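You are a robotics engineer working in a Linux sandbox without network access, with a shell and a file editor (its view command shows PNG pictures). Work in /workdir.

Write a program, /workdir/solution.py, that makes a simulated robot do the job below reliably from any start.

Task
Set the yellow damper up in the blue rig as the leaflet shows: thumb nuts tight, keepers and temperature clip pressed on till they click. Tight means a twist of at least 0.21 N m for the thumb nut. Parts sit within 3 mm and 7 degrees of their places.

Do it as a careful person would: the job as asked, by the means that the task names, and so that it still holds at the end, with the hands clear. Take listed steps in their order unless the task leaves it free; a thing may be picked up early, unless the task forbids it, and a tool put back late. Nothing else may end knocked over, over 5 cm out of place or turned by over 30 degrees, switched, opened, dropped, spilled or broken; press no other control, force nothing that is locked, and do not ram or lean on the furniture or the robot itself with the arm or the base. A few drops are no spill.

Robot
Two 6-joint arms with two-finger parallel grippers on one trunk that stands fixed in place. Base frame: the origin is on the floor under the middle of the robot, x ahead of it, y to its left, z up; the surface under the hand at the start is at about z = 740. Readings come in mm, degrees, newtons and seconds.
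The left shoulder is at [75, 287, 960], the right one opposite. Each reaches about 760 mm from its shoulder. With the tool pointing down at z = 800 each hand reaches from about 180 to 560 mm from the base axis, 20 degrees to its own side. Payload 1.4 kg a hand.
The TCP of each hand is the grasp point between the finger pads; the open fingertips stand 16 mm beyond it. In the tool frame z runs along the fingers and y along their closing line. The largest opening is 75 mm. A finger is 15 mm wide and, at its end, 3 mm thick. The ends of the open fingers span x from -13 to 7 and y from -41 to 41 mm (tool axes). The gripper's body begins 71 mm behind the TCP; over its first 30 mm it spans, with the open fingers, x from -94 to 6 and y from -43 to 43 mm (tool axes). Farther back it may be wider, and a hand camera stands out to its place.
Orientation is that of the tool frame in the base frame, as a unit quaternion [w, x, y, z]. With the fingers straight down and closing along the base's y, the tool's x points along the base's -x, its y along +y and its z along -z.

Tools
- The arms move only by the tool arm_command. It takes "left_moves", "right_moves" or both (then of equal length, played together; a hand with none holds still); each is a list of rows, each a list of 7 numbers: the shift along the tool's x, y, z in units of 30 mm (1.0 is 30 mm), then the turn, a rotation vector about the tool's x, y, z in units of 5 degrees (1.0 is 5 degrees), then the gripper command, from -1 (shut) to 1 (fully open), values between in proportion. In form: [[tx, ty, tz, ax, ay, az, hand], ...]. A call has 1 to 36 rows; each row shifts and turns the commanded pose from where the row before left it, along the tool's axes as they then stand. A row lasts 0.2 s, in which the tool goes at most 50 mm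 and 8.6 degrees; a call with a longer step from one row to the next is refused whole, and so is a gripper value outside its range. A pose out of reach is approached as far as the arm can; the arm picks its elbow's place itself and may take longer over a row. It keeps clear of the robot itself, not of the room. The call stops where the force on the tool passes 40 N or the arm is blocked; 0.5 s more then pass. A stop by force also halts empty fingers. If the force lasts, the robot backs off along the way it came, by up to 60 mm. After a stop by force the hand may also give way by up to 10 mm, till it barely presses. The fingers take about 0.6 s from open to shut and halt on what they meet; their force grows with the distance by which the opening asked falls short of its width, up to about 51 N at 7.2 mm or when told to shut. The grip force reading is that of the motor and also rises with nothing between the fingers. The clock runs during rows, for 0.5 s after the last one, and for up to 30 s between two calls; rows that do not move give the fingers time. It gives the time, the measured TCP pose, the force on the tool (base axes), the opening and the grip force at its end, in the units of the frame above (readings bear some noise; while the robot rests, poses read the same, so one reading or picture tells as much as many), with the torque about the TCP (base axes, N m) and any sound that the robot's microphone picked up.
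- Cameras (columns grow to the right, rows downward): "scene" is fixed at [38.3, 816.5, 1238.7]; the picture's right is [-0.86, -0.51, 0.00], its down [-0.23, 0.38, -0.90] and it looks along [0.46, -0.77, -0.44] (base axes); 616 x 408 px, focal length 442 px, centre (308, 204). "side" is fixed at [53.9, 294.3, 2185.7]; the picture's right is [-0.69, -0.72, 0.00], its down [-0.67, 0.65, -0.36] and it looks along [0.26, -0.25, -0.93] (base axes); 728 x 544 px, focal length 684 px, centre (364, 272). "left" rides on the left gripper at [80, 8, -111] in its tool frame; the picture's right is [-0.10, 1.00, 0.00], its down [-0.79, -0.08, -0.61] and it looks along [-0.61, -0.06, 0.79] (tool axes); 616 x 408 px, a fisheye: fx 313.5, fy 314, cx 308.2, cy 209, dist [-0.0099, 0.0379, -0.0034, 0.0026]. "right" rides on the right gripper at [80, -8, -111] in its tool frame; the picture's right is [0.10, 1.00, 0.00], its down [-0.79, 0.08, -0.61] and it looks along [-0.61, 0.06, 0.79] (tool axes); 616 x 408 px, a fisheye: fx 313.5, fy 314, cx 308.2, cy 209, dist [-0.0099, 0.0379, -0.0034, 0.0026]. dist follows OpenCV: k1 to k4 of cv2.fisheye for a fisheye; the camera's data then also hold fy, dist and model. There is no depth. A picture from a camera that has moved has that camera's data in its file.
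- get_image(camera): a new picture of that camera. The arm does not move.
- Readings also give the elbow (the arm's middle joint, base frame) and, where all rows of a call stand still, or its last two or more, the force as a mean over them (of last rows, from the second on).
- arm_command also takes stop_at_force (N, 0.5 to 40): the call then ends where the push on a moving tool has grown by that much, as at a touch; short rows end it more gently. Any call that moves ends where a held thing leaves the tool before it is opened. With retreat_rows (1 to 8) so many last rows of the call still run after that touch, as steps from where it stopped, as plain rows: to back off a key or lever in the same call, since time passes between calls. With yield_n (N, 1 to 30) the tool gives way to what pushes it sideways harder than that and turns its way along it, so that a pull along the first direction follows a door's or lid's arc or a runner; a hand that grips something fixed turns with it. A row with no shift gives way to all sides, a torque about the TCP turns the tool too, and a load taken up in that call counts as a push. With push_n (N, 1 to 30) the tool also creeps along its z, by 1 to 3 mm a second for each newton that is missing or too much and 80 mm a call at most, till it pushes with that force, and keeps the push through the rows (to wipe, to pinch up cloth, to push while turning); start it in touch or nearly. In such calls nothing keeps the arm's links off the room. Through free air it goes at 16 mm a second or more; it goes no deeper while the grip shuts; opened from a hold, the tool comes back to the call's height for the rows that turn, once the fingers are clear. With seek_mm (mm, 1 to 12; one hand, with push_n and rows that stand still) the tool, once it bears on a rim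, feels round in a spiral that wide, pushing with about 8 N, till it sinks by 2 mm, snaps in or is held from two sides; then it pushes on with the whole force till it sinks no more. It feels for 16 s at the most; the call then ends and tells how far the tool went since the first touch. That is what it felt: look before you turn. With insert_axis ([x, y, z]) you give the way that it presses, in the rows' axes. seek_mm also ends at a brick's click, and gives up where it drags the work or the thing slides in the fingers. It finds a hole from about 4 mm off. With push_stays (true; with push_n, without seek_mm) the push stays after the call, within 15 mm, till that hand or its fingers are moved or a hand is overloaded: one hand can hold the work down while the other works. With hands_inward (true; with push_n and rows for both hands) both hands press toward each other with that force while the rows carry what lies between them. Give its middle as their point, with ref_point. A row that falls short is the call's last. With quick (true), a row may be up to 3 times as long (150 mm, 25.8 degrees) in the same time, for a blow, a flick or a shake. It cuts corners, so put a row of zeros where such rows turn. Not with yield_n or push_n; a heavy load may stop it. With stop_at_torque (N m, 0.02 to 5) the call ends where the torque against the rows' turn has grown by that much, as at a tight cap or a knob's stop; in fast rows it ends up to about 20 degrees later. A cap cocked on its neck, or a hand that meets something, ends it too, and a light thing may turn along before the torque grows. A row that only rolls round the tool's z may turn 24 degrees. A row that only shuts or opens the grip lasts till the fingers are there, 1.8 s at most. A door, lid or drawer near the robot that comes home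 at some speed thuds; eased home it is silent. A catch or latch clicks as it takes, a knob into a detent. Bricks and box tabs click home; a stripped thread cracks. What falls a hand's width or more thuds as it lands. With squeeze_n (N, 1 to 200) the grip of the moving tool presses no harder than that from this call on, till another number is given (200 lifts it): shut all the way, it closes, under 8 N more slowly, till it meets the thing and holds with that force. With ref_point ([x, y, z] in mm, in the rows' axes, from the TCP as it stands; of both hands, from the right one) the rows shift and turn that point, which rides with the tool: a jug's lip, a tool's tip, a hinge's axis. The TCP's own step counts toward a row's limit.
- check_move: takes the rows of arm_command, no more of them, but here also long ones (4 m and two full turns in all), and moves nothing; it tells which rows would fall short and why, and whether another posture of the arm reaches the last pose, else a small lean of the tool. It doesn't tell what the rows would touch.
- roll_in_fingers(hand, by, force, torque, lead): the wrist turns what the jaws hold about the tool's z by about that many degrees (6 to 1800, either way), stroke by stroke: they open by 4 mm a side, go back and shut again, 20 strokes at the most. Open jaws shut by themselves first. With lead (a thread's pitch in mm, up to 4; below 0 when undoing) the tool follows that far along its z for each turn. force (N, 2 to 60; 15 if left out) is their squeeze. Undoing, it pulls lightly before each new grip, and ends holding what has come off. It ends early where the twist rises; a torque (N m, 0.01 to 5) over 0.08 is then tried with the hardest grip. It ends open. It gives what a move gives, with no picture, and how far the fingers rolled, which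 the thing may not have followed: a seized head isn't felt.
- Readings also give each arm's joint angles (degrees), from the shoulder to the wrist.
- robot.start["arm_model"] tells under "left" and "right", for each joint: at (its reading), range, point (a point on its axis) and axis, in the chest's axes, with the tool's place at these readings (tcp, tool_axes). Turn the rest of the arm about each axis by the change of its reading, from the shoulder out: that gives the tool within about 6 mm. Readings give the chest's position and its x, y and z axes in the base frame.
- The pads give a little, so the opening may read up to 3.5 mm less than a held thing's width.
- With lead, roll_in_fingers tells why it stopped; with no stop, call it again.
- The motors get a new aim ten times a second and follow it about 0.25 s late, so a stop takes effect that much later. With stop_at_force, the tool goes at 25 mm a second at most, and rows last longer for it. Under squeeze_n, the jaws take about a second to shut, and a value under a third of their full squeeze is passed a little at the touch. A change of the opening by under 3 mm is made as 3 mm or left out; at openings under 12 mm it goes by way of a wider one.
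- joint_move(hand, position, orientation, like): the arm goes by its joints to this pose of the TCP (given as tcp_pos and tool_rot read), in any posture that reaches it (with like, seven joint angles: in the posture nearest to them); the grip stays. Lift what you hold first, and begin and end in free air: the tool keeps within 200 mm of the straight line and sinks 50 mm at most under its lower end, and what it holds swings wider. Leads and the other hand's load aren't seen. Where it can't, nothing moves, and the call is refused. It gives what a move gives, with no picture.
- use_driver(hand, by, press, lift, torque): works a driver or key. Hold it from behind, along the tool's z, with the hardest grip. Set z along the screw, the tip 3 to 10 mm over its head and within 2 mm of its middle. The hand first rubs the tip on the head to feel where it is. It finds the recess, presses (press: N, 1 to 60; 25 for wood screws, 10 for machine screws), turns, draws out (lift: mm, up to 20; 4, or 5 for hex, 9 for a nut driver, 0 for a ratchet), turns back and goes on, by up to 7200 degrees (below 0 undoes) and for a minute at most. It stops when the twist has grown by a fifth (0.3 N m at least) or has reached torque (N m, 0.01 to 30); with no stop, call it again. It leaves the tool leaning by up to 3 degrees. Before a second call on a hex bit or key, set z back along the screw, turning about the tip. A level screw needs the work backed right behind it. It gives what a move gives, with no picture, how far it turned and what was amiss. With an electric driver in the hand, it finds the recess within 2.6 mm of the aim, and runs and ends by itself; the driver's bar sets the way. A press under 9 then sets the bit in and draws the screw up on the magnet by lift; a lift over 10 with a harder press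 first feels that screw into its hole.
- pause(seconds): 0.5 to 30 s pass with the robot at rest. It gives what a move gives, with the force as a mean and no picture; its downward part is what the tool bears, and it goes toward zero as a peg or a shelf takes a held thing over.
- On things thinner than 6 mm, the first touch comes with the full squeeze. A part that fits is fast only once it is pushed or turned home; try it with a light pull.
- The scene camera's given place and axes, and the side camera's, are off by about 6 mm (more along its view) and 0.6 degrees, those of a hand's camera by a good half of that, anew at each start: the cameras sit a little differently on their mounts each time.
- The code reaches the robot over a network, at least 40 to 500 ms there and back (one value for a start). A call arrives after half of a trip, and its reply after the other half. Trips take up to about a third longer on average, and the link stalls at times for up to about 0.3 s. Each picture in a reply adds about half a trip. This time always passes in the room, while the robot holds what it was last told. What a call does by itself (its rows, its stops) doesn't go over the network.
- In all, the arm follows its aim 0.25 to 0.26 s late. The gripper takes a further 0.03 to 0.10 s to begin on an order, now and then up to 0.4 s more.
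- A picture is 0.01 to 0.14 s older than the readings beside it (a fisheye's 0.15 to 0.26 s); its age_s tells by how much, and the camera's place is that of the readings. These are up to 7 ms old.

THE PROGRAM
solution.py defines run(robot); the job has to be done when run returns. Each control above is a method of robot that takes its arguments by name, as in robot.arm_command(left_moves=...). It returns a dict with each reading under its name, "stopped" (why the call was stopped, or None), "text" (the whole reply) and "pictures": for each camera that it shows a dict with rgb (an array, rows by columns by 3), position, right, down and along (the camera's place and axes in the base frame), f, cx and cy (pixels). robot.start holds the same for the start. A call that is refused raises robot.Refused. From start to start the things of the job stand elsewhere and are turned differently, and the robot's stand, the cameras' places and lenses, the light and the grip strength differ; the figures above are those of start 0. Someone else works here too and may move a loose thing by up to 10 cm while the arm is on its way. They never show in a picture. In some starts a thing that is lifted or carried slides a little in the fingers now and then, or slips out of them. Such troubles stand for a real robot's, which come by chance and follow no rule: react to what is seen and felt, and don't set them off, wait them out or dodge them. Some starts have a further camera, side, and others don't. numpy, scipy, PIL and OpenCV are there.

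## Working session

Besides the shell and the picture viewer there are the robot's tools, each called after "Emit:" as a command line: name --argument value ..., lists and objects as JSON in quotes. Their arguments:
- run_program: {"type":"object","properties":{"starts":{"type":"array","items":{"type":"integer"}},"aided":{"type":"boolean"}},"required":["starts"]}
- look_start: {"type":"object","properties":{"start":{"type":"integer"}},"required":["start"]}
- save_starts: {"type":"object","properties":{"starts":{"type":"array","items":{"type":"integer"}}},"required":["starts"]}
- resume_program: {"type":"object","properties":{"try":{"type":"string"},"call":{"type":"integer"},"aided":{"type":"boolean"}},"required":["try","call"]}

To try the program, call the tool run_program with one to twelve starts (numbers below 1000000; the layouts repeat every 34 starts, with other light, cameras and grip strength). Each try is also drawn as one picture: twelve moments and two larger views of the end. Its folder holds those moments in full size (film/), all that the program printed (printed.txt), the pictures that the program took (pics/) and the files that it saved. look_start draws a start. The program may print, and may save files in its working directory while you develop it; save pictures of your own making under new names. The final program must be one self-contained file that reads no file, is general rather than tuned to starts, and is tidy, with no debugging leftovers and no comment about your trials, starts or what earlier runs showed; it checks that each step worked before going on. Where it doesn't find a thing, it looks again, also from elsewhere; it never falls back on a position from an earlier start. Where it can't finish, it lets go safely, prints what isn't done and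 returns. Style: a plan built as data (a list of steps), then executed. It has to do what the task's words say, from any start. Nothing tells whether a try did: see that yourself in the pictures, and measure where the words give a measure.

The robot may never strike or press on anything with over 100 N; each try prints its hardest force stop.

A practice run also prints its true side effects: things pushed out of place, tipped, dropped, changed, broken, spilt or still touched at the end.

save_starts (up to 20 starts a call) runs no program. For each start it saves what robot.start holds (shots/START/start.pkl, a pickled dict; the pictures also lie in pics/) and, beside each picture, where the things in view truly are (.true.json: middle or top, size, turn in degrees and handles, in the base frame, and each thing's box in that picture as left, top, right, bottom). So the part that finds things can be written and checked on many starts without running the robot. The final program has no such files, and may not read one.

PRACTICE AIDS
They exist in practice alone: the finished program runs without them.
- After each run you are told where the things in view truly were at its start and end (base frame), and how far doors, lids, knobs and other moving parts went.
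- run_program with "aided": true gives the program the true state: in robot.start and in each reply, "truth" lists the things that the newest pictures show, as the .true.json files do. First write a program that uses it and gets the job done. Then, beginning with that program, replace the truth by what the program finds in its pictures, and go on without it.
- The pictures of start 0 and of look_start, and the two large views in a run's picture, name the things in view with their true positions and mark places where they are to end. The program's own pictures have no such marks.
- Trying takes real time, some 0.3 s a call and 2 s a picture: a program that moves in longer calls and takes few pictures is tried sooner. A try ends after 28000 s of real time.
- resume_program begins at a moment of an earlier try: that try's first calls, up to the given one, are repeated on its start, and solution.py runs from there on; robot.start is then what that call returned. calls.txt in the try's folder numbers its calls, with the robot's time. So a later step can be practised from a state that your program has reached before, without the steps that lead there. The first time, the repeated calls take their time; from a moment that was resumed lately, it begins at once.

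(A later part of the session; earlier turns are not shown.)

Emit:
run_program --starts '[104,107,108,110,111,112,113,114,115,116,117,118]' --aided true

```text
start 104: the program ran to its end; ended at 4740 s after 2598 calls; force stops 0; side effects: none; picture: runs/048_start104/film.png
truly, at the start (base frame, mm): load cell middle [674.0, 417.0, 775.0], turned 93.0 degrees; crosshead block middle [560.0, -320.0, 775.0], turned -103.0 degrees; test damper middle [344.0, 127.0, 758.0], turned 96.0 degrees; eye spacer middle [573.0, 545.0, 746.0], turned 60.0 degrees; eye bush middle [362.0, 377.0, 753.0], turned 10.0 degrees; eye washer middle [468.0, 428.0, 760.0], turned -114.0 degrees; load weight middle [653.0, -98.0, 747.0], turned 83.0 degrees; eye spacer middle [484.0, -292.0, 746.0], turned 97.0 degrees; eye bush middle [359.0, -54.0, 753.0], turned 70.0 degrees; eye washer middle [443.0, 373.0, 760.0], turned -114.0 degrees; load weight middle [395.0, -405.0, 747.0], turned 116.0 degrees; stroke sensor middle [427.0, 37.0, 748.0], turned -80.0 degrees; load saddle middle [644.0, -252.0, 762.0], turned -156.0 degrees; thumb nut middle [404.0, 537.0, 748.0], turned -90.0 degrees; sensor keeper middle [342.0, 492.0, 747.0], turned -162.0 degrees; thumb nut middle [349.0, -132.0, 748.0], turned 157.0 degrees
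truly, at the end (base frame, mm): load cell middle [564.0, 256.0, 795.0], turned -91.0 degrees; crosshead block middle [564.0, -38.0, 795.0], turned -89.0 degrees; test damper middle [564.0, 100.0, 802.0], turned -90.0 degrees; eye spacer middle [564.0, 225.0, 786.0], turned 16.0 degrees; eye bush middle [564.0, 225.0, 806.0], turned -62.0 degrees; eye washer middle [564.0, 225.0, 821.0], turned -41.0 degrees; load weight middle [565.0, 105.0, 839.0], turned 166.0 degrees; eye spacer middle [564.0, -25.0, 786.0], turned 128.0 degrees; eye bush middle [564.0, -25.0, 806.0], turned 33.0 degrees; eye washer middle [564.0, -26.0, 821.0], turned 168.0 degrees; load weight middle [565.0, 105.0, 853.0], turned -134.0 degrees; stroke sensor middle [499.0, 70.0, 778.0], turned -90.0 degrees; load saddle middle [565.0, 105.0, 842.0], turned -90.0 degrees; thumb nut middle [564.0, 225.0, 831.0], turned -22.0 degrees; sensor keeper middle [440.0, 404.0, 755.0], turned 169.0 degrees; thumb nut middle [564.0, -25.0, 831.0], turned 176.0 degrees
damper on both pins: forced drop
washer on the crosshead pin: forced drop
thumb nut tight on the crosshead pin: stopped (right hand): the held thing left the tool; the commanded pose is now the measured one
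keeper on the left stud: forced drop
keeper on the right stud: it is nowhere to be seen
keeper on the right stud: it is nowhere to be seen
keeper on the right stud: it is nowhere to be seen
keeper on the right stud: it is nowhere to be seen
keeper on the right stud: it is nowhere to be seen
keeper on the right stud: it is nowhere to be seen
keeper on the right stud: it is nowhere to be seen
keeper on the right stud: it is nowhere to be seen
keeper on the right stud: no hand could take it
keeper on the right stud: no hand could take it
FAILED 13

start 107: the program ran to its end; ended at 2677 s after 1397 calls; force stops 1, the hardest at 40 N; side effects: none; picture: runs/048_start107/film.png
truly, at the start (base frame, mm): load cell middle [722.0, 308.0, 775.0], turned -149.0 degrees; crosshead block middle [327.0, -314.0, 775.0], turned -56.0 degrees; test damper middle [312.0, -5.0, 758.0], turned -96.0 degrees; eye spacer middle [327.0, 318.0, 746.0], turned 74.0 degrees; eye bush middle [647.0, 75.0, 753.0], turned 164.0 degrees; eye washer middle [421.0, 330.0, 760.0], turned -90.0 degrees; load weight middle [467.0, -537.0, 747.0], turned 97.0 degrees; eye spacer middle [418.0, -405.0, 746.0], turned -67.0 degrees; eye bush middle [288.0, -198.0, 753.0], turned 138.0 degrees; eye washer middle [422.0, 270.0, 760.0], turned -90.0 degrees; load weight middle [606.0, -457.0, 747.0], turned -43.0 degrees; stroke sensor middle [399.0, -56.0, 748.0], turned -89.0 degrees; load saddle middle [438.0, -318.0, 762.0], turned -117.0 degrees; thumb nut middle [497.0, 340.0, 748.0], turned 148.0 degrees; sensor keeper middle [279.0, 176.0, 747.0], turned 65.0 degrees; thumb nut middle [247.0, -88.0, 748.0], turned 175.0 degrees
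truly, at the end (base frame, mm): load cell middle [514.0, 156.0, 795.0], turned -92.0 degrees; crosshead block middle [515.0, -138.0, 795.0], turned -91.0 degrees; test damper middle [514.0, 0.0, 802.0], turned -90.0 degrees; eye spacer middle [513.0, 125.0, 786.0], turned 1.0 degrees; eye bush middle [514.0, 125.0, 806.0], turned 117.0 degrees; eye washer middle [514.0, 125.0, 821.0], turned 124.0 degrees; load weight middle [514.0, 4.0, 853.0], turned 152.0 degrees; eye spacer middle [516.0, -125.0, 786.0], turned -28.0 degrees; eye bush middle [515.0, -125.0, 806.0], turned 29.0 degrees; eye washer middle [515.0, -124.0, 821.0], turned -3.0 degrees; load weight middle [515.0, 4.0, 839.0], turned 2.0 degrees; stroke sensor middle [449.0, -30.0, 778.0], turned -90.0 degrees; load saddle middle [515.0, 4.0, 842.0], turned 90.0 degrees; thumb nut middle [513.0, 125.0, 831.0], turned -144.0 degrees; sensor keeper middle [449.0, 70.0, 790.0], turned 113.0 degrees; thumb nut middle [515.0, -125.0, 831.0], turned 163.0 degrees
crosshead on the carriage: forced drop
bush in the eye on the load cell pin: it isn't where it was
bush in the eye on the crosshead pin: forced drop
bush in the eye on the crosshead pin: it had to be tipped over
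thumb nut tight on the load cell pin: forced drop
thumb nut tight on the crosshead pin: stopped in row 1 (right hand): the force on the tool passed its limit at 40 N (the readings are from after the stop); the commanded pose is now the measured one
saddle on its posts: forced drop

start 108: the program ran to its end; ended at 5726 s after 2976 calls; force stops 0; side effects: none; picture: runs/048_start108/film.png
truly, at the start (base frame, mm): load cell middle [658.0, 495.0, 775.0], turned 91.0 degrees; crosshead block middle [494.0, -315.0, 775.0], turned 174.0 degrees; test damper middle [372.0, 131.0, 758.0], turned -95.0 degrees; eye spacer middle [342.0, 468.0, 746.0], turned 122.0 degrees; eye bush middle [431.0, 319.0, 753.0], turned -178.0 degrees; eye washer middle [566.0, 485.0, 760.0], turned -78.0 degrees; load weight middle [411.0, -190.0, 747.0], turned 78.0 degrees; eye spacer middle [426.0, -86.0, 746.0], turned 143.0 degrees; eye bush middle [400.0, -353.0, 753.0], turned -84.0 degrees; eye washer middle [579.0, 426.0, 760.0], turned -78.0 degrees; load weight middle [340.0, -111.0, 747.0], turned -102.0 degrees; stroke sensor middle [435.0, 104.0, 748.0], turned -85.0 degrees; load saddle middle [671.0, -154.0, 762.0], turned -37.0 degrees; thumb nut middle [302.0, 87.0, 748.0], turned 58.0 degrees; sensor keeper middle [567.0, 543.0, 747.0], turned -163.0 degrees; thumb nut middle [526.0, -209.0, 748.0], turned 79.0 degrees
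truly, at the end (base frame, mm): load cell middle [564.0, 306.0, 795.0], turned -92.0 degrees; crosshead block middle [565.0, 12.0, 795.0], turned -90.0 degrees; test damper middle [565.0, 148.0, 802.0], turned -90.0 degrees; eye spacer middle [564.0, 274.0, 786.0], turned 61.0 degrees; eye bush middle [564.0, 274.0, 806.0], turned 149.0 degrees; eye washer middle [565.0, 25.0, 821.0], turned 139.0 degrees; load weight middle [565.0, 155.0, 853.0], turned 123.0 degrees; eye spacer middle [565.0, 25.0, 786.0], turned 159.0 degrees; eye bush middle [565.0, 24.0, 806.0], turned 0.0 degrees; eye washer middle [563.0, 274.0, 821.0], turned -94.0 degrees; load weight middle [564.0, 154.0, 839.0], turned -58.0 degrees; stroke sensor middle [499.0, 120.0, 778.0], turned -90.0 degrees; load saddle middle [565.0, 154.0, 842.0], turned 90.0 degrees; thumb nut middle [564.0, 275.0, 831.0], turned -129.0 degrees; sensor keeper middle [499.0, 220.0, 790.0], turned -121.0 degrees; thumb nut middle [578.0, -72.0, 810.0], turned 108.0 degrees
washer on the load cell pin: forced drop
washer on the crosshead pin: it is nowhere to be seen
washer on the crosshead pin: it is nowhere to be seen
washer on the crosshead pin: it is nowhere to be seen
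washer on the crosshead pin: it is nowhere to be seen
washer on the crosshead pin: it is nowhere to be seen
washer on the crosshead pin: the fingers didn't shut on it as they should
thumb nut tight on the crosshead pin: forced drop
thumb nut tight on the crosshead pin: no hand could take it
thumb nut tight on the crosshead pin: it is nowhere to be seen
thumb nut tight on the crosshead pin: it is nowhere to be seen
thumb nut tight on the crosshead pin: it is nowhere to be seen
thumb nut tight on the crosshead pin: it is nowhere to be seen
thumb nut tight on the crosshead pin: it is nowhere to be seen
thumb nut tight on the crosshead pin: it is nowhere to be seen
thumb nut tight on the crosshead pin: it is nowhere to be seen
thumb nut tight on the crosshead pin: it is nowhere to be seen
FAILED 10
keeper on the left stud: it isn't where it was
temperature clip on the green band: forced drop
temperature clip on the green band: it has slid too far in the fingers

start 110: the program ran to its end; ended at 3018 s after 1386 calls; force stops 0; side effects: none; picture: runs/048_start110/film.png
truly, at the start (base frame, mm): load cell middle [494.0, 589.0, 775.0], turned 154.0 degrees; crosshead block middle [665.0, -170.0, 775.0], turned 36.0 degrees; test damper middle [278.0, 255.0, 758.0], turned -90.0 degrees; eye spacer middle [407.0, 306.0, 746.0], turned 84.0 degrees; eye bush middle [600.0, 404.0, 753.0], turned 133.0 degrees; eye washer middle [443.0, 504.0, 760.0], turned -89.0 degrees; load weight middle [321.0, -65.0, 747.0], turned -12.0 degrees; eye spacer middle [392.0, -36.0, 746.0], turned 103.0 degrees; eye bush middle [607.0, 44.0, 753.0], turned -14.0 degrees; eye washer middle [444.0, 444.0, 760.0], turned -89.0 degrees; load weight middle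 [428.0, -265.0, 747.0], turned 155.0 degrees; stroke sensor middle [351.0, 121.0, 748.0], turned -78.0 degrees; load saddle middle [338.0, -179.0, 762.0], turned 116.0 degrees; thumb nut middle [541.0, 442.0, 748.0], turned 116.0 degrees; sensor keeper middle [314.0, 509.0, 747.0], turned 157.0 degrees; thumb nut middle [297.0, -257.0, 748.0], turned -111.0 degrees
truly, at the end (base frame, mm): load cell middle [515.0, 306.0, 795.0], turned -91.0 degrees; crosshead block middle [515.0, 12.0, 795.0], turned -91.0 degrees; test damper middle [515.0, 149.0, 802.0], turned -90.0 degrees; eye spacer middle [515.0, 275.0, 786.0], turned 87.0 degrees; eye bush middle [514.0, 275.0, 806.0], turned 59.0 degrees; eye washer middle [514.0, 275.0, 821.0], turned -156.0 degrees; load weight middle [515.0, 156.0, 839.0], turned 44.0 degrees; eye spacer middle [516.0, 25.0, 786.0], turned 123.0 degrees; eye bush middle [516.0, 25.0, 806.0], turned 112.0 degrees; eye washer middle [515.0, 25.0, 821.0], turned 159.0 degrees; load weight middle [515.0, 156.0, 853.0], turned -120.0 degrees; stroke sensor middle [419.0, 111.0, 748.0], turned -90.0 degrees; load saddle middle [515.0, 155.0, 842.0], turned 90.0 degrees; thumb nut middle [514.0, 275.0, 831.0], turned 147.0 degrees; sensor keeper middle [314.0, 509.0, 747.0], turned 157.0 degrees; thumb nut middle [515.0, 25.0, 831.0], turned 51.0 degrees
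bush in the eye on the crosshead pin: forced drop
bush in the eye on the crosshead pin: it had to be tipped over
thumb nut tight on the load cell pin: forced drop
sensor on its studs: forced drop
sensor on its studs: no hand could take it
sensor on its studs: it isn't where it was
sensor on its studs: no hand could take it
sensor on its studs: no hand could take it
sensor on its studs: the fingers didn't shut on it as they should
sensor on its studs: no hand could take it
sensor on its studs: no hand could take it
sensor on its studs: no hand could take it
sensor on its studs: no hand could take it
FAILED 11

start 111: the program ran to its end; ended at 4580 s after 2316 calls; force stops 0; side effects: none; picture: runs/048_start111/film.png
truly, at the start (base frame, mm): load cell middle [544.0, 409.0, 775.0], turned 47.0 degrees; crosshead block middle [583.0, -273.0, 775.0], turned 167.0 degrees; test damper middle [250.0, -24.0, 758.0], turned -90.0 degrees; eye spacer middle [552.0, 309.0, 746.0], turned -138.0 degrees; eye bush middle [358.0, 282.0, 753.0], turned -169.0 degrees; eye washer middle [377.0, 405.0, 760.0], turned -70.0 degrees; load weight middle [313.0, -199.0, 747.0], turned 5.0 degrees; eye spacer middle [273.0, -295.0, 746.0], turned -57.0 degrees; eye bush middle [226.0, -397.0, 753.0], turned -144.0 degrees; eye washer middle [398.0, 348.0, 760.0], turned -70.0 degrees; load weight middle [507.0, -359.0, 747.0], turned 158.0 degrees; stroke sensor middle [329.0, -19.0, 748.0], turned -78.0 degrees; load saddle middle [397.0, -303.0, 762.0], turned -22.0 degrees; thumb nut middle [333.0, 476.0, 748.0], turned 130.0 degrees; sensor keeper middle [274.0, 358.0, 747.0], turned 128.0 degrees; thumb nut middle [233.0, -232.0, 748.0], turned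 -13.0 degrees
truly, at the end (base frame, mm): load cell middle [465.0, 206.0, 795.0], turned -91.0 degrees; crosshead block middle [465.0, -88.0, 795.0], turned -90.0 degrees; test damper middle [464.0, 49.0, 802.0], turned -90.0 degrees; eye spacer middle [465.0, 175.0, 786.0], turned -151.0 degrees; eye bush middle [465.0, 175.0, 806.0], turned 142.0 degrees; eye washer middle [465.0, -75.0, 821.0], turned 53.0 degrees; load weight middle [464.0, 55.0, 839.0], turned 45.0 degrees; eye spacer middle [465.0, -75.0, 786.0], turned -115.0 degrees; eye bush middle [464.0, -75.0, 806.0], turned 147.0 degrees; eye washer middle [465.0, 175.0, 821.0], turned -101.0 degrees; load weight middle [464.0, 55.0, 853.0], turned -148.0 degrees; stroke sensor middle [399.0, 19.0, 778.0], turned -90.0 degrees; load saddle middle [465.0, 55.0, 842.0], turned 90.0 degrees; thumb nut middle [465.0, 175.0, 831.0], turned 143.0 degrees; sensor keeper middle [399.0, 120.0, 790.0], turned 63.0 degrees; thumb nut middle [465.0, -75.0, 831.0], turned 125.0 degrees
load cell on its pad: it isn't where it was
spacer on the crosshead pin: forced drop
washer on the load cell pin: forced drop
thumb nut tight on the crosshead pin: something is in the hand's way
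thumb nut tight on the crosshead pin: forced drop
thumb nut tight on the crosshead pin: it is nowhere to be seen
thumb nut tight on the crosshead pin: it is nowhere to be seen
thumb nut tight on the crosshead pin: it had to be tipped over
thumb nut tight on the crosshead pin: it is nowhere to be seen
thumb nut tight on the crosshead pin: it is nowhere to be seen
thumb nut tight on the crosshead pin: it is nowhere to be seen
thumb nut tight on the crosshead pin: it had to be tipped over
keeper on the right stud: forced drop

start 112: the program ran to its end; ended at 1623 s after 667 calls; force stops 0; side effects: none; picture: runs/048_start112/film.png
truly, at the start (base frame, mm): load cell middle [662.0, 389.0, 775.0], turned -37.0 degrees; crosshead block middle [550.0, -446.0, 775.0], turned 104.0 degrees; test damper middle [258.0, -36.0, 758.0], turned -94.0 degrees; eye spacer middle [316.0, 426.0, 746.0], turned 97.0 degrees; eye bush middle [418.0, 279.0, 753.0], turned 147.0 degrees; eye washer middle [324.0, 252.0, 760.0], turned -85.0 degrees; load weight middle [285.0, -478.0, 747.0], turned -168.0 degrees; eye spacer middle [552.0, -300.0, 746.0], turned -69.0 degrees; eye bush middle [373.0, -308.0, 753.0], turned 58.0 degrees; eye washer middle [330.0, 193.0, 760.0], turned -85.0 degrees; load weight middle [237.0, -341.0, 747.0], turned -102.0 degrees; stroke sensor middle [332.0, 39.0, 748.0], turned 82.0 degrees; load saddle middle [413.0, -441.0, 762.0], turned 160.0 degrees; thumb nut middle [316.0, 334.0, 748.0], turned -65.0 degrees; sensor keeper middle [512.0, 331.0, 747.0], turned -97.0 degrees; thumb nut middle [338.0, -204.0, 748.0], turned 122.0 degrees
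truly, at the end (base frame, mm): load cell middle [595.0, 226.0, 758.0], turned -23.0 degrees; crosshead block middle [550.0, -446.0, 775.0], turned 104.0 degrees; test damper middle [258.0, -36.0, 758.0], turned -94.0 degrees; eye spacer middle [316.0, 426.0, 746.0], turned 97.0 degrees; eye bush middle [418.0, 279.0, 753.0], turned 147.0 degrees; eye washer middle [324.0, 252.0, 760.0], turned -85.0 degrees; load weight middle [285.0, -478.0, 747.0], turned -168.0 degrees; eye spacer middle [552.0, -300.0, 746.0], turned -69.0 degrees; eye bush middle [373.0, -308.0, 753.0], turned 58.0 degrees; eye washer middle [330.0, 193.0, 760.0], turned -85.0 degrees; load weight middle [237.0, -341.0, 747.0], turned -102.0 degrees; stroke sensor middle [332.0, 39.0, 748.0], turned 82.0 degrees; load saddle middle [413.0, -441.0, 762.0], turned 160.0 degrees; thumb nut middle [316.0, 334.0, 748.0], turned -65.0 degrees; sensor keeper middle [512.0, 331.0, 747.0], turned -97.0 degrees; thumb nut middle [338.0, -204.0, 748.0], turned 122.0 degrees
load cell on its pad: forced drop
load cell on its pad: no hand could take it
load cell on its pad: it isn't where it was
load cell on its pad: no hand could take it
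load cell on its pad: it isn't where it was
load cell on its pad: no hand could take it
load cell on its pad: the fingers didn't shut on it as they should
load cell on its pad: no hand could take it
load cell on its pad: no hand could take it
load cell on its pad: no hand could take it
FAILED 0

start 113: the program ran to its end; ended at 2869 s after 1448 calls; force stops 0; side effects: none; picture: runs/048_start113/film.png
truly, at the start (base frame, mm): load cell middle [645.0, 392.0, 775.0], turned -174.0 degrees; crosshead block middle [637.0, -204.0, 775.0], turned 64.0 degrees; test damper middle [245.0, 35.0, 758.0], turned -95.0 degrees; eye spacer middle [494.0, 411.0, 746.0], turned 8.0 degrees; eye bush middle [580.0, 190.0, 753.0], turned -27.0 degrees; eye washer middle [384.0, 398.0, 760.0], turned -84.0 degrees; load weight middle [257.0, -382.0, 747.0], turned 25.0 degrees; eye spacer middle [263.0, -170.0, 746.0], turned -80.0 degrees; eye bush middle [592.0, -342.0, 753.0], turned -174.0 degrees; eye washer middle [390.0, 339.0, 760.0], turned -84.0 degrees; load weight middle [405.0, -330.0, 747.0], turned 174.0 degrees; stroke sensor middle [336.0, 81.0, 748.0], turned -99.0 degrees; load saddle middle [517.0, -278.0, 762.0], turned 91.0 degrees; thumb nut middle [311.0, 287.0, 748.0], turned 82.0 degrees; sensor keeper middle [258.0, 458.0, 747.0], turned 61.0 degrees; thumb nut middle [296.0, -282.0, 748.0], turned -103.0 degrees
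truly, at the end (base frame, mm): load cell middle [464.0, 206.0, 795.0], turned -91.0 degrees; crosshead block middle [465.0, -88.0, 795.0], turned -89.0 degrees; test damper middle [464.0, 50.0, 802.0], turned -90.0 degrees; eye spacer middle [464.0, -75.0, 786.0], turned 137.0 degrees; eye bush middle [463.0, 175.0, 806.0], turned -118.0 degrees; eye washer middle [463.0, 175.0, 821.0], turned 60.0 degrees; load weight middle [465.0, 56.0, 853.0], turned 171.0 degrees; eye spacer middle [464.0, 175.0, 786.0], turned -26.0 degrees; eye bush middle [465.0, -75.0, 806.0], turned -178.0 degrees; eye washer middle [465.0, -75.0, 821.0], turned 175.0 degrees; load weight middle [465.0, 56.0, 839.0], turned -141.0 degrees; stroke sensor middle [399.0, 19.0, 778.0], turned -90.0 degrees; load saddle middle [465.0, 55.0, 842.0], turned 90.0 degrees; thumb nut middle [464.0, -75.0, 831.0], turned -166.0 degrees; sensor keeper middle [399.0, 120.0, 790.0], turned -28.0 degrees; thumb nut middle [464.0, 175.0, 831.0], turned 92.0 degrees
spacer on the load cell pin: forced drop
thumb nut tight on the load cell pin: forced drop
thumb nut tight on the crosshead pin: it had to be tipped over
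temperature clip on the green band: forced drop
temperature clip on the green band: it had to be tipped over
temperature clip on the green band: it had to be tipped over

start 114: the program ran to its end; ended at 3921 s after 2188 calls; force stops 0; side effects: none; picture: runs/048_start114/film.png
truly, at the start (base frame, mm): load cell middle [701.0, 452.0, 775.0], turned -147.0 degrees; crosshead block middle [781.0, -282.0, 775.0], turned -41.0 degrees; test damper middle [385.0, 137.0, 758.0], turned 75.0 degrees; eye spacer middle [739.0, 308.0, 746.0], turned -110.0 degrees; eye bush middle [446.0, 318.0, 753.0], turned 57.0 degrees; eye washer middle [549.0, 433.0, 760.0], turned -110.0 degrees; load weight middle [410.0, -317.0, 747.0], turned 117.0 degrees; eye spacer middle [493.0, -148.0, 746.0], turned 4.0 degrees; eye bush middle [425.0, -193.0, 753.0], turned 126.0 degrees; eye washer middle [529.0, 376.0, 760.0], turned -110.0 degrees; load weight middle [554.0, -264.0, 747.0], turned -150.0 degrees; stroke sensor middle [466.0, 80.0, 748.0], turned -92.0 degrees; load saddle middle [384.0, -76.0, 762.0], turned 112.0 degrees; thumb nut middle [512.0, 228.0, 748.0], turned -42.0 degrees; sensor keeper middle [397.0, 318.0, 747.0], turned -57.0 degrees; thumb nut middle [477.0, -81.0, 748.0], turned 153.0 degrees
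truly, at the end (base frame, mm): load cell middle [614.0, 256.0, 795.0], turned -92.0 degrees; crosshead block middle [614.0, -38.0, 795.0], turned -89.0 degrees; test damper middle [614.0, 99.0, 802.0], turned -90.0 degrees; eye spacer middle [613.0, 225.0, 786.0], turned -105.0 degrees; eye bush middle [613.0, 225.0, 806.0], turned 27.0 degrees; eye washer middle [614.0, -25.0, 821.0], turned 44.0 degrees; load weight middle [615.0, 106.0, 853.0], turned -101.0 degrees; eye spacer middle [614.0, -25.0, 786.0], turned -15.0 degrees; eye bush middle [614.0, -25.0, 806.0], turned 89.0 degrees; eye washer middle [613.0, 225.0, 821.0], turned -86.0 degrees; load weight middle [615.0, 105.0, 839.0], turned -30.0 degrees; stroke sensor middle [549.0, 70.0, 778.0], turned -90.0 degrees; load saddle middle [615.0, 105.0, 842.0], turned 90.0 degrees; thumb nut middle [613.0, 225.0, 831.0], turned 53.0 degrees; sensor keeper middle [549.0, 170.0, 790.0], turned -73.0 degrees; thumb nut middle [614.0, -25.0, 831.0], turned -163.0 degrees
crosshead on the carriage: stopped in row 7 (right hand): the arm was blocked; the commanded pose is now the measured one
crosshead on the carriage: it wouldn't go on
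spacer on the crosshead pin: something is in the hand's way
damper on both pins: forced drop
washer on the load cell pin: forced drop
thumb nut tight on the crosshead pin: something is in the hand's way
keeper on the right stud: forced drop
temperature clip on the green band: it has slid too far in the fingers
temperature clip on the green band: something is in the hand's way
first weight on the saddle: it has shifted
second weight on the saddle: it isn't where it was
second weight on the saddle: it has shifted

start 115: the program ran to its end; ended at 2369 s after 1199 calls; force stops 0; side effects: none; picture: runs/048_start115/film.png
truly, at the start (base frame, mm): load cell middle [629.0, 101.0, 775.0], turned -98.0 degrees; crosshead block middle [629.0, -368.0, 775.0], turned -89.0 degrees; test damper middle [318.0, 74.0, 758.0], turned -88.0 degrees; eye spacer middle [440.0, 505.0, 746.0], turned -35.0 degrees; eye bush middle [327.0, 279.0, 753.0], turned 106.0 degrees; eye washer middle [420.0, 369.0, 760.0], turned -115.0 degrees; load weight middle [321.0, -156.0, 747.0], turned 10.0 degrees; eye spacer middle [630.0, -154.0, 746.0], turned -24.0 degrees; eye bush middle [649.0, -98.0, 753.0], turned 33.0 degrees; eye washer middle [395.0, 315.0, 760.0], turned -115.0 degrees; load weight middle [345.0, -422.0, 747.0], turned 33.0 degrees; stroke sensor middle [378.0, 37.0, 748.0], turned -93.0 degrees; load saddle middle [395.0, -242.0, 762.0], turned 16.0 degrees; thumb nut middle [618.0, 325.0, 748.0], turned -166.0 degrees; sensor keeper middle [703.0, 382.0, 747.0], turned -118.0 degrees; thumb nut middle [615.0, -445.0, 748.0], turned -148.0 degrees
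truly, at the end (base frame, mm): load cell middle [515.0, 206.0, 795.0], turned -91.0 degrees; crosshead block middle [514.0, -88.0, 795.0], turned -89.0 degrees; test damper middle [514.0, 49.0, 802.0], turned -90.0 degrees; eye spacer middle [514.0, 175.0, 786.0], turned -80.0 degrees; eye bush middle [514.0, 175.0, 806.0], turned 66.0 degrees; eye washer middle [515.0, 175.0, 821.0], turned -142.0 degrees; load weight middle [515.0, 56.0, 839.0], turned 35.0 degrees; eye spacer middle [514.0, -75.0, 786.0], turned -34.0 degrees; eye bush middle [514.0, -75.0, 806.0], turned 29.0 degrees; eye washer middle [514.0, -75.0, 821.0], turned -144.0 degrees; load weight middle [515.0, 56.0, 853.0], turned 158.0 degrees; stroke sensor middle [450.0, 20.0, 778.0], turned -90.0 degrees; load saddle middle [515.0, 55.0, 842.0], turned 90.0 degrees; thumb nut middle [514.0, 175.0, 831.0], turned -80.0 degrees; sensor keeper middle [449.0, 120.0, 790.0], turned -91.0 degrees; thumb nut middle [514.0, -75.0, 831.0], turned -13.0 degrees
crosshead on the carriage: forced drop
thumb nut tight on the crosshead pin: forced drop
saddle on its posts: forced drop

start 116: the program ran to its end; ended at 3429 s after 1743 calls; force stops 0; side effects: none; picture: runs/048_start116/film.png
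truly, at the start (base frame, mm): load cell middle [605.0, 341.0, 775.0], turned 123.0 degrees; crosshead block middle [369.0, -278.0, 775.0], turned -174.0 degrees; test damper middle [329.0, -11.0, 758.0], turned 88.0 degrees; eye spacer middle [447.0, 519.0, 746.0], turned 21.0 degrees; eye bush middle [321.0, 448.0, 753.0], turned 62.0 degrees; eye washer middle [441.0, 408.0, 760.0], turned -71.0 degrees; load weight middle [533.0, -290.0, 747.0], turned -15.0 degrees; eye spacer middle [262.0, -51.0, 746.0], turned -18.0 degrees; eye bush middle [402.0, -211.0, 753.0], turned -27.0 degrees; eye washer middle [461.0, 351.0, 760.0], turned -71.0 degrees; load weight middle [319.0, -421.0, 747.0], turned 69.0 degrees; stroke sensor middle [396.0, 75.0, 748.0], turned 79.0 degrees; load saddle middle [718.0, -234.0, 762.0], turned -117.0 degrees; thumb nut middle [397.0, 253.0, 748.0], turned 47.0 degrees; sensor keeper middle [265.0, 147.0, 747.0], turned -137.0 degrees; thumb nut middle [662.0, -362.0, 748.0], turned 118.0 degrees
truly, at the end (base frame, mm): load cell middle [514.0, 206.0, 795.0], turned -91.0 degrees; crosshead block middle [514.0, -88.0, 795.0], turned -89.0 degrees; test damper middle [513.0, 50.0, 802.0], turned -90.0 degrees; eye spacer middle [514.0, 176.0, 786.0], turned -29.0 degrees; eye bush middle [513.0, 175.0, 806.0], turned -31.0 degrees; eye washer middle [514.0, 175.0, 821.0], turned -10.0 degrees; load weight middle [514.0, 55.0, 853.0], turned 68.0 degrees; eye spacer middle [514.0, -75.0, 786.0], turned 105.0 degrees; eye bush middle [514.0, -75.0, 806.0], turned -2.0 degrees; eye washer middle [514.0, -75.0, 821.0], turned 93.0 degrees; load weight middle [514.0, 55.0, 839.0], turned 135.0 degrees; stroke sensor middle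 [449.0, 21.0, 778.0], turned -90.0 degrees; load saddle middle [514.0, 55.0, 842.0], turned -90.0 degrees; thumb nut middle [514.0, 175.0, 831.0], turned 153.0 degrees; sensor keeper middle [449.0, 120.0, 790.0], turned -75.0 degrees; thumb nut middle [514.0, -75.0, 831.0], turned -68.0 degrees
spacer on the crosshead pin: forced drop
washer on the crosshead pin: forced drop
sensor on its studs: stopped in row 6 (left hand): the held thing left the tool; the commanded pose is now the measured one
sensor on its studs: forced drop
sensor on its studs: no hand could take it
first weight on the saddle: forced drop
first weight on the saddle: stopped in row 9 (right hand): the held thing left the tool; the commanded pose is now the measured one
second weight on the saddle: no hand could take it
second weight on the saddle: no hand could take it

start 117: the program ran to its end; ended at 4038 s after 2274 calls; force stops 0; side effects: none; picture: runs/048_start117/film.png
truly, at the start (base frame, mm): load cell middle [637.0, 449.0, 775.0], turned 86.0 degrees; crosshead block middle [721.0, -313.0, 775.0], turned 79.0 degrees; test damper middle [428.0, -20.0, 758.0], turned -100.0 degrees; eye spacer middle [461.0, 424.0, 746.0], turned -165.0 degrees; eye bush middle [360.0, 387.0, 753.0], turned 11.0 degrees; eye washer middle [534.0, 460.0, 760.0], turned -68.0 degrees; load weight middle [389.0, -291.0, 747.0], turned -30.0 degrees; eye spacer middle [471.0, -205.0, 746.0], turned 109.0 degrees; eye bush middle [506.0, -78.0, 753.0], turned 81.0 degrees; eye washer middle [557.0, 404.0, 760.0], turned -68.0 degrees; load weight middle [630.0, -419.0, 747.0], turned 12.0 degrees; stroke sensor middle [510.0, 85.0, 748.0], turned 85.0 degrees; load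 saddle middle [575.0, -213.0, 762.0], turned 0.0 degrees; thumb nut middle [366.0, 271.0, 748.0], turned -57.0 degrees; sensor keeper middle [716.0, 220.0, 747.0], turned 166.0 degrees; thumb nut middle [525.0, -330.0, 748.0], turned -101.0 degrees
truly, at the end (base frame, mm): load cell middle [615.0, 256.0, 795.0], turned -91.0 degrees; crosshead block middle [616.0, -38.0, 795.0], turned -91.0 degrees; test damper middle [615.0, 100.0, 802.0], turned -89.0 degrees; eye spacer middle [615.0, 225.0, 786.0], turned 166.0 degrees; eye bush middle [614.0, 225.0, 806.0], turned -98.0 degrees; eye washer middle [614.0, 225.0, 821.0], turned -126.0 degrees; load weight middle [615.0, 106.0, 839.0], turned 25.0 degrees; eye spacer middle [616.0, -25.0, 786.0], turned 148.0 degrees; eye bush middle [616.0, -25.0, 806.0], turned -59.0 degrees; eye washer middle [616.0, -25.0, 821.0], turned -121.0 degrees; load weight middle [615.0, 105.0, 853.0], turned 102.0 degrees; stroke sensor middle [549.0, 70.0, 778.0], turned -90.0 degrees; load saddle middle [615.0, 105.0, 842.0], turned 90.0 degrees; thumb nut middle [614.0, 225.0, 831.0], turned -29.0 degrees; sensor keeper middle [549.0, -30.0, 790.0], turned -47.0 degrees; thumb nut middle [616.0, -25.0, 837.0], turned 82.0 degrees
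bush in the eye on the crosshead pin: forced drop
bush in the eye on the crosshead pin: it had to be tipped over
thumb nut tight on the load cell pin: forced drop
thumb nut tight on the crosshead pin: stopped in row 5 (right hand): the arm was blocked; the commanded pose is now the measured one
thumb nut tight on the crosshead pin: it slipped out of the fingers
thumb nut tight on the crosshead pin: the arm didn't get where it was sent
thumb nut tight on the crosshead pin: it is nowhere to be seen
thumb nut tight on the crosshead pin: it is nowhere to be seen
thumb nut tight on the crosshead pin: it is nowhere to be seen
thumb nut tight on the crosshead pin: it is nowhere to be seen
thumb nut tight on the crosshead pin: it is nowhere to be seen
thumb nut tight on the crosshead pin: it is nowhere to be seen
thumb nut tight on the crosshead pin: it is nowhere to be seen
FAILED 10
keeper on the left stud: forced drop
keeper on the right stud: it had to be tipped over

start 118: the program ran to its end; ended at 2889 s after 1572 calls; force stops 0; side effects: none; picture: runs/048_start118/film.png
truly, at the start (base frame, mm): load cell middle [612.0, 429.0, 775.0], turned 173.0 degrees; crosshead block middle [545.0, -318.0, 775.0], turned -11.0 degrees; test damper middle [242.0, 81.0, 758.0], turned -105.0 degrees; eye spacer middle [237.0, 261.0, 746.0], turned -176.0 degrees; eye bush middle [508.0, 423.0, 753.0], turned 67.0 degrees; eye washer middle [350.0, 377.0, 760.0], turned -75.0 degrees; load weight middle [443.0, -429.0, 747.0], turned -94.0 degrees; eye spacer middle [314.0, -118.0, 746.0], turned 72.0 degrees; eye bush middle [542.0, -189.0, 753.0], turned 79.0 degrees; eye washer middle [366.0, 319.0, 760.0], turned -75.0 degrees; load weight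 middle [432.0, -325.0, 747.0], turned -65.0 degrees; stroke sensor middle [341.0, 49.0, 748.0], turned -91.0 degrees; load saddle middle [295.0, -406.0, 762.0], turned -37.0 degrees; thumb nut middle [471.0, 352.0, 748.0], turned -39.0 degrees; sensor keeper middle [223.0, 342.0, 747.0], turned 93.0 degrees; thumb nut middle [250.0, -241.0, 748.0], turned 58.0 degrees
truly, at the end (base frame, mm): load cell middle [465.0, 206.0, 795.0], turned -90.0 degrees; crosshead block middle [464.0, -88.0, 795.0], turned -89.0 degrees; test damper middle [464.0, 50.0, 802.0], turned -90.0 degrees; eye spacer middle [465.0, 175.0, 786.0], turned -151.0 degrees; eye bush middle [464.0, -75.0, 806.0], turned -126.0 degrees; eye washer middle [465.0, 175.0, 821.0], turned -94.0 degrees; load weight middle [465.0, 56.0, 853.0], turned -29.0 degrees; eye spacer middle [464.0, -75.0, 786.0], turned 40.0 degrees; eye bush middle [465.0, 175.0, 806.0], turned 145.0 degrees; eye washer middle [464.0, -75.0, 821.0], turned -170.0 degrees; load weight middle [464.0, 55.0, 839.0], turned 80.0 degrees; stroke sensor middle [399.0, 19.0, 778.0], turned -90.0 degrees; load saddle middle [465.0, 55.0, 842.0], turned 90.0 degrees; thumb nut middle [465.0, 175.0, 831.0], turned 64.0 degrees; sensor keeper middle [399.0, 120.0, 790.0], turned -37.0 degrees; thumb nut middle [464.0, -75.0, 831.0], turned 67.0 degrees
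bush in the eye on the load cell pin: forced drop
thumb nut tight on the crosshead pin: forced drop
thumb nut tight on the crosshead pin: it had to be tipped over
keeper on the right stud: forced drop
keeper on the right stud: no hand could take it
keeper on the right stud: it had to be tipped over
temperature clip on the green band: forced drop
```

```bash
cd /workdir; n=$(grep -n "STEP 9 " runs/048_start117/log.txt | cut -d: -f1); tail -n +$n runs/048_start117/log.txt | grep -v "^\[[0-9 ]*\] rig\|base step\|candidate" | sed 's/  */ /g' | cut -c1-220 | head -60
```

```text
[929 1670] STEP 9 ok cpu 14.71 [([613.0, 225.0, 831.0], -30.0, 0, [823.0, 839.0]), ([525.0, -330.0, 748.0], -101.0, 0, [740.0, 756.0])]
[929 1670] checkpoint c10
[929 1670] == thumb nut tight on the crosshead pin right 15.14 30 True 60.00 pitch 45.00 at [ 0. 0. 11.5] [ -90.38 -408.13 0. ]
[935 1686] pick look step [-0.11 -0.06 -0.35 -0. -0. 0. ] sup 0.55 n 188 0.00
[941 1696] shut 29.10 30 [ 1.4 0.48 0.22 -0.17 -0.32 -0.23]
[946 1704] held step [ 0.04 0.01 -0.13 0.11 -0.08 0. ] sup 0.61 n 131
[959 1722] held step [-0.12 -0.05 -0.32 -0.08 0.01 -0. ] sup 0.59 n 129
[964 1731] SETBACK stopped in row 5 (right hand): the arm was blocked; the commanded pose is now the measured one
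[967 1734] pushed sideways [ 0.75 0.09 -0.65 -0.78 0.54 -0.7 ]
[979 1749] after step [-0.12 -0.57 -2. 0.01 0.13 0. ] sup 0.56 n 372 [0.2, 0.55, 0.56, 0.56]
[979 1749] after step [-0.12 -0.57 -2. 0.01 0.13 0. ] sup 0.56 n 372 [0.2, 0.55, 0.56, 0.56]
[979 1749] there 0.56 0.14 0.60
[979 1749] again thumb nut [(array([ -0.49, -102.81, 97.96]), 0)] [([614.0, 225.0, 831.0], -30.0, 0, [823.0, 839.0]), ([614.0, -25.0, 838.0], -42.0, 0, [830.0, 846.0])]
[979 1749] == thumb nut tight on the crosshead pin right 16.14 30 True 60.00 pitch 44.88 at [ 0. 0. 11.5] [ -0.5 -102.8 90. ]
[983 1756] pick look step [-0.11 -0.32 -0.41 -0. 0. 0. ] sup 0.66 n 188 0.15
[993 1772] shut 29.10 30 [ 0.48 1.1 -0.14 0.16 -0.02 0.22]
[995 1776] pushed sideways [ 5.43 4.23 10.94 -0.36 -3.54 -2.2 ]
[1001 1788] stroke 60.01 stopped in row 12 (right hand): the arm was blocked (hand on something outside); the commanded pose is now the measured one 60.01 [-0.25 0.17 -0.03] [-2.54 -2.73 -0.76] 
[1007 1798] stroke 43.88 stopped in row 8 (right hand): the held thing left the tool; the commanded pose is now the measured one 103.89 [ 0.08 -0.06 -0.01] [-26.09 -1. -37.78] 
[1013 1808] stroke 32.59 stopped in row 7 (right hand): the torque grew by the amount asked; the commanded pose is now the measured one 136.48 [ 0.14 0.19 -0.03] [-23.03 -0.96 -44.42] 
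[1019 1818] stroke 35.92 stopped in row 7 (right hand): the torque grew by the amount asked; the commanded pose is now the measured one 172.40 [0.11 0.23 0.06] [-20.56 1.67 -41.56] 
[1025 1828] stroke 39.27 stopped in row 7 (right hand): the held thing left the tool; the commanded pose is now the measured one 211.67 [ 0.01 -0.05 -0.04] [-30.2 -5.49 -45.13] 
[1030 1836] SETBACK it slipped out of the fingers
[1035 1848] again thumb nut [] [([614.0, 225.0, 831.0], -29.0, 0, [823.0, 839.0]), ([616.0, -25.0, 837.0], 82.0, 0, [829.0, 845.0])]
[1035 1848] SETBACK the arm didn't get where it was sent
[1054 1886] closer [ 39.68 -61.46 28.8 ] 90.00 0
[1131 2010] closer [ 42.15 111.26 21.54] 180.00 0
[1131 2010] closer [75.73 53.9 7.54] 180.00 0
[1131 2010] closer [35.98 38.22 28.8 ] 90.00 0
[1131 2010] closer [43.01 65.7 28.8 ] 90.00 0
[1131 2010] again thumb nut [] [([614.0, 225.0, 831.0], -29.0, 0, [823.0, 839.0]), ([616.0, -25.0, 837.0], 82.0, 0, [829.0, 845.0])]
[1207 2139] closer [ 25.27 115.98 26.78] 51.00 0
[1207 2139] closer [72.02 57.08 14.8 ] 90.00 0
[1207 2139] SETBACK it is nowhere to be seen
[1283 2272] closer [32.39 33.61 28.8 ] 90.00 0
[1283 2272] closer [50.11 85.39 21.96] 0.00 0
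[1283 2272] closer [137.45 126.27 12.78] 51.00 0
[1283 2272] closer [ 27.56 105.4 26.78] 51.00 0
[1283 2272] SETBACK it is nowhere to be seen
[1359 2394] closer [56.75 73.39 12.78] 51.00 0
[1359 2394] closer [43.2 24.53 28.8 ] 90.00 0
[1359 2394] SETBACK it is nowhere to be seen
[1435 2523] closer [58.33 17.75 14.8 ] 90.00 0
[1435 2523] closer [27.49 84.26 26.78] 51.00 0
[1435 2523] SETBACK it is nowhere to be seen
[1511 2659] SETBACK it is nowhere to be seen
[1599 2817] closer [27.75 34.34 28.8 ] 90.00 3
[1599 2817] made out [(array([ 49.62, -11.19, 29.98]), 65, 0.0), (array([ 45.96, -13.19, 28.69]), 100, 0.0), (array([25. , 34.5, 28.8]), 90, 0.0)]
[1613 2844] closer [ 170.45 -594.82 14.8 ] 90.00 3
[1613 2844] made out [(array([ 136.32, -640.88, 12.78]), 51, 0.07), (array([ 133.77, -636.3 , 12.78]), 51, 0.05), (array([ 141.09, -597.57, 14.8 ]), 90, 0.0), (array([ 153.11, -643.96, 12.78]), 51, 0.05), (array([ 171.12
[1613 2844] closer [48.87 62.77 28.8 ] 90.00 0
[1613 2844] SETBACK it is nowhere to be seen
[1701 2994] closer [ 146.65 -584.51 14.8 ] 90.00 3
[1701 2994] made out [(array([ 101.77, -603.98, 13.42]), 96, 0.24), (array([ 116.11, -610.98, 12.78]), 51, 0.08), (array([ 115.54, -610.84, 14.8 ]), 90, 0.07), (array([ 111.55, -608.85, 14.8 ]), 90, 0.07), (array([ 111.2
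[1701 2994] SETBACK it is nowhere to be seen
[1701 2994] STEP 10 FAILED cpu 151.62 [([614.0, 225.0, 831.0], -29.0, 0, [823.0, 839.0]), ([616.0, -25.0, 837.0], 82.0, 0, [829.0, 845.0])]
[1701 2994] checkpoint c11
[1701 2994] == sensor on its studs right 35.83 16 False 0.00 pitch 30.00 at [ 0. 50. 13.] [-104.79 7.12 0. ]
[1705 3014] pick look step [-0.16 0.63 -0.29 -0. -0. -0.1 ] sup 0.73 n 332 0.01
[1712 3025] shut 15.00 16 [-0.11 -0.46 0.51 -0.62 0.17 -0.02]
```

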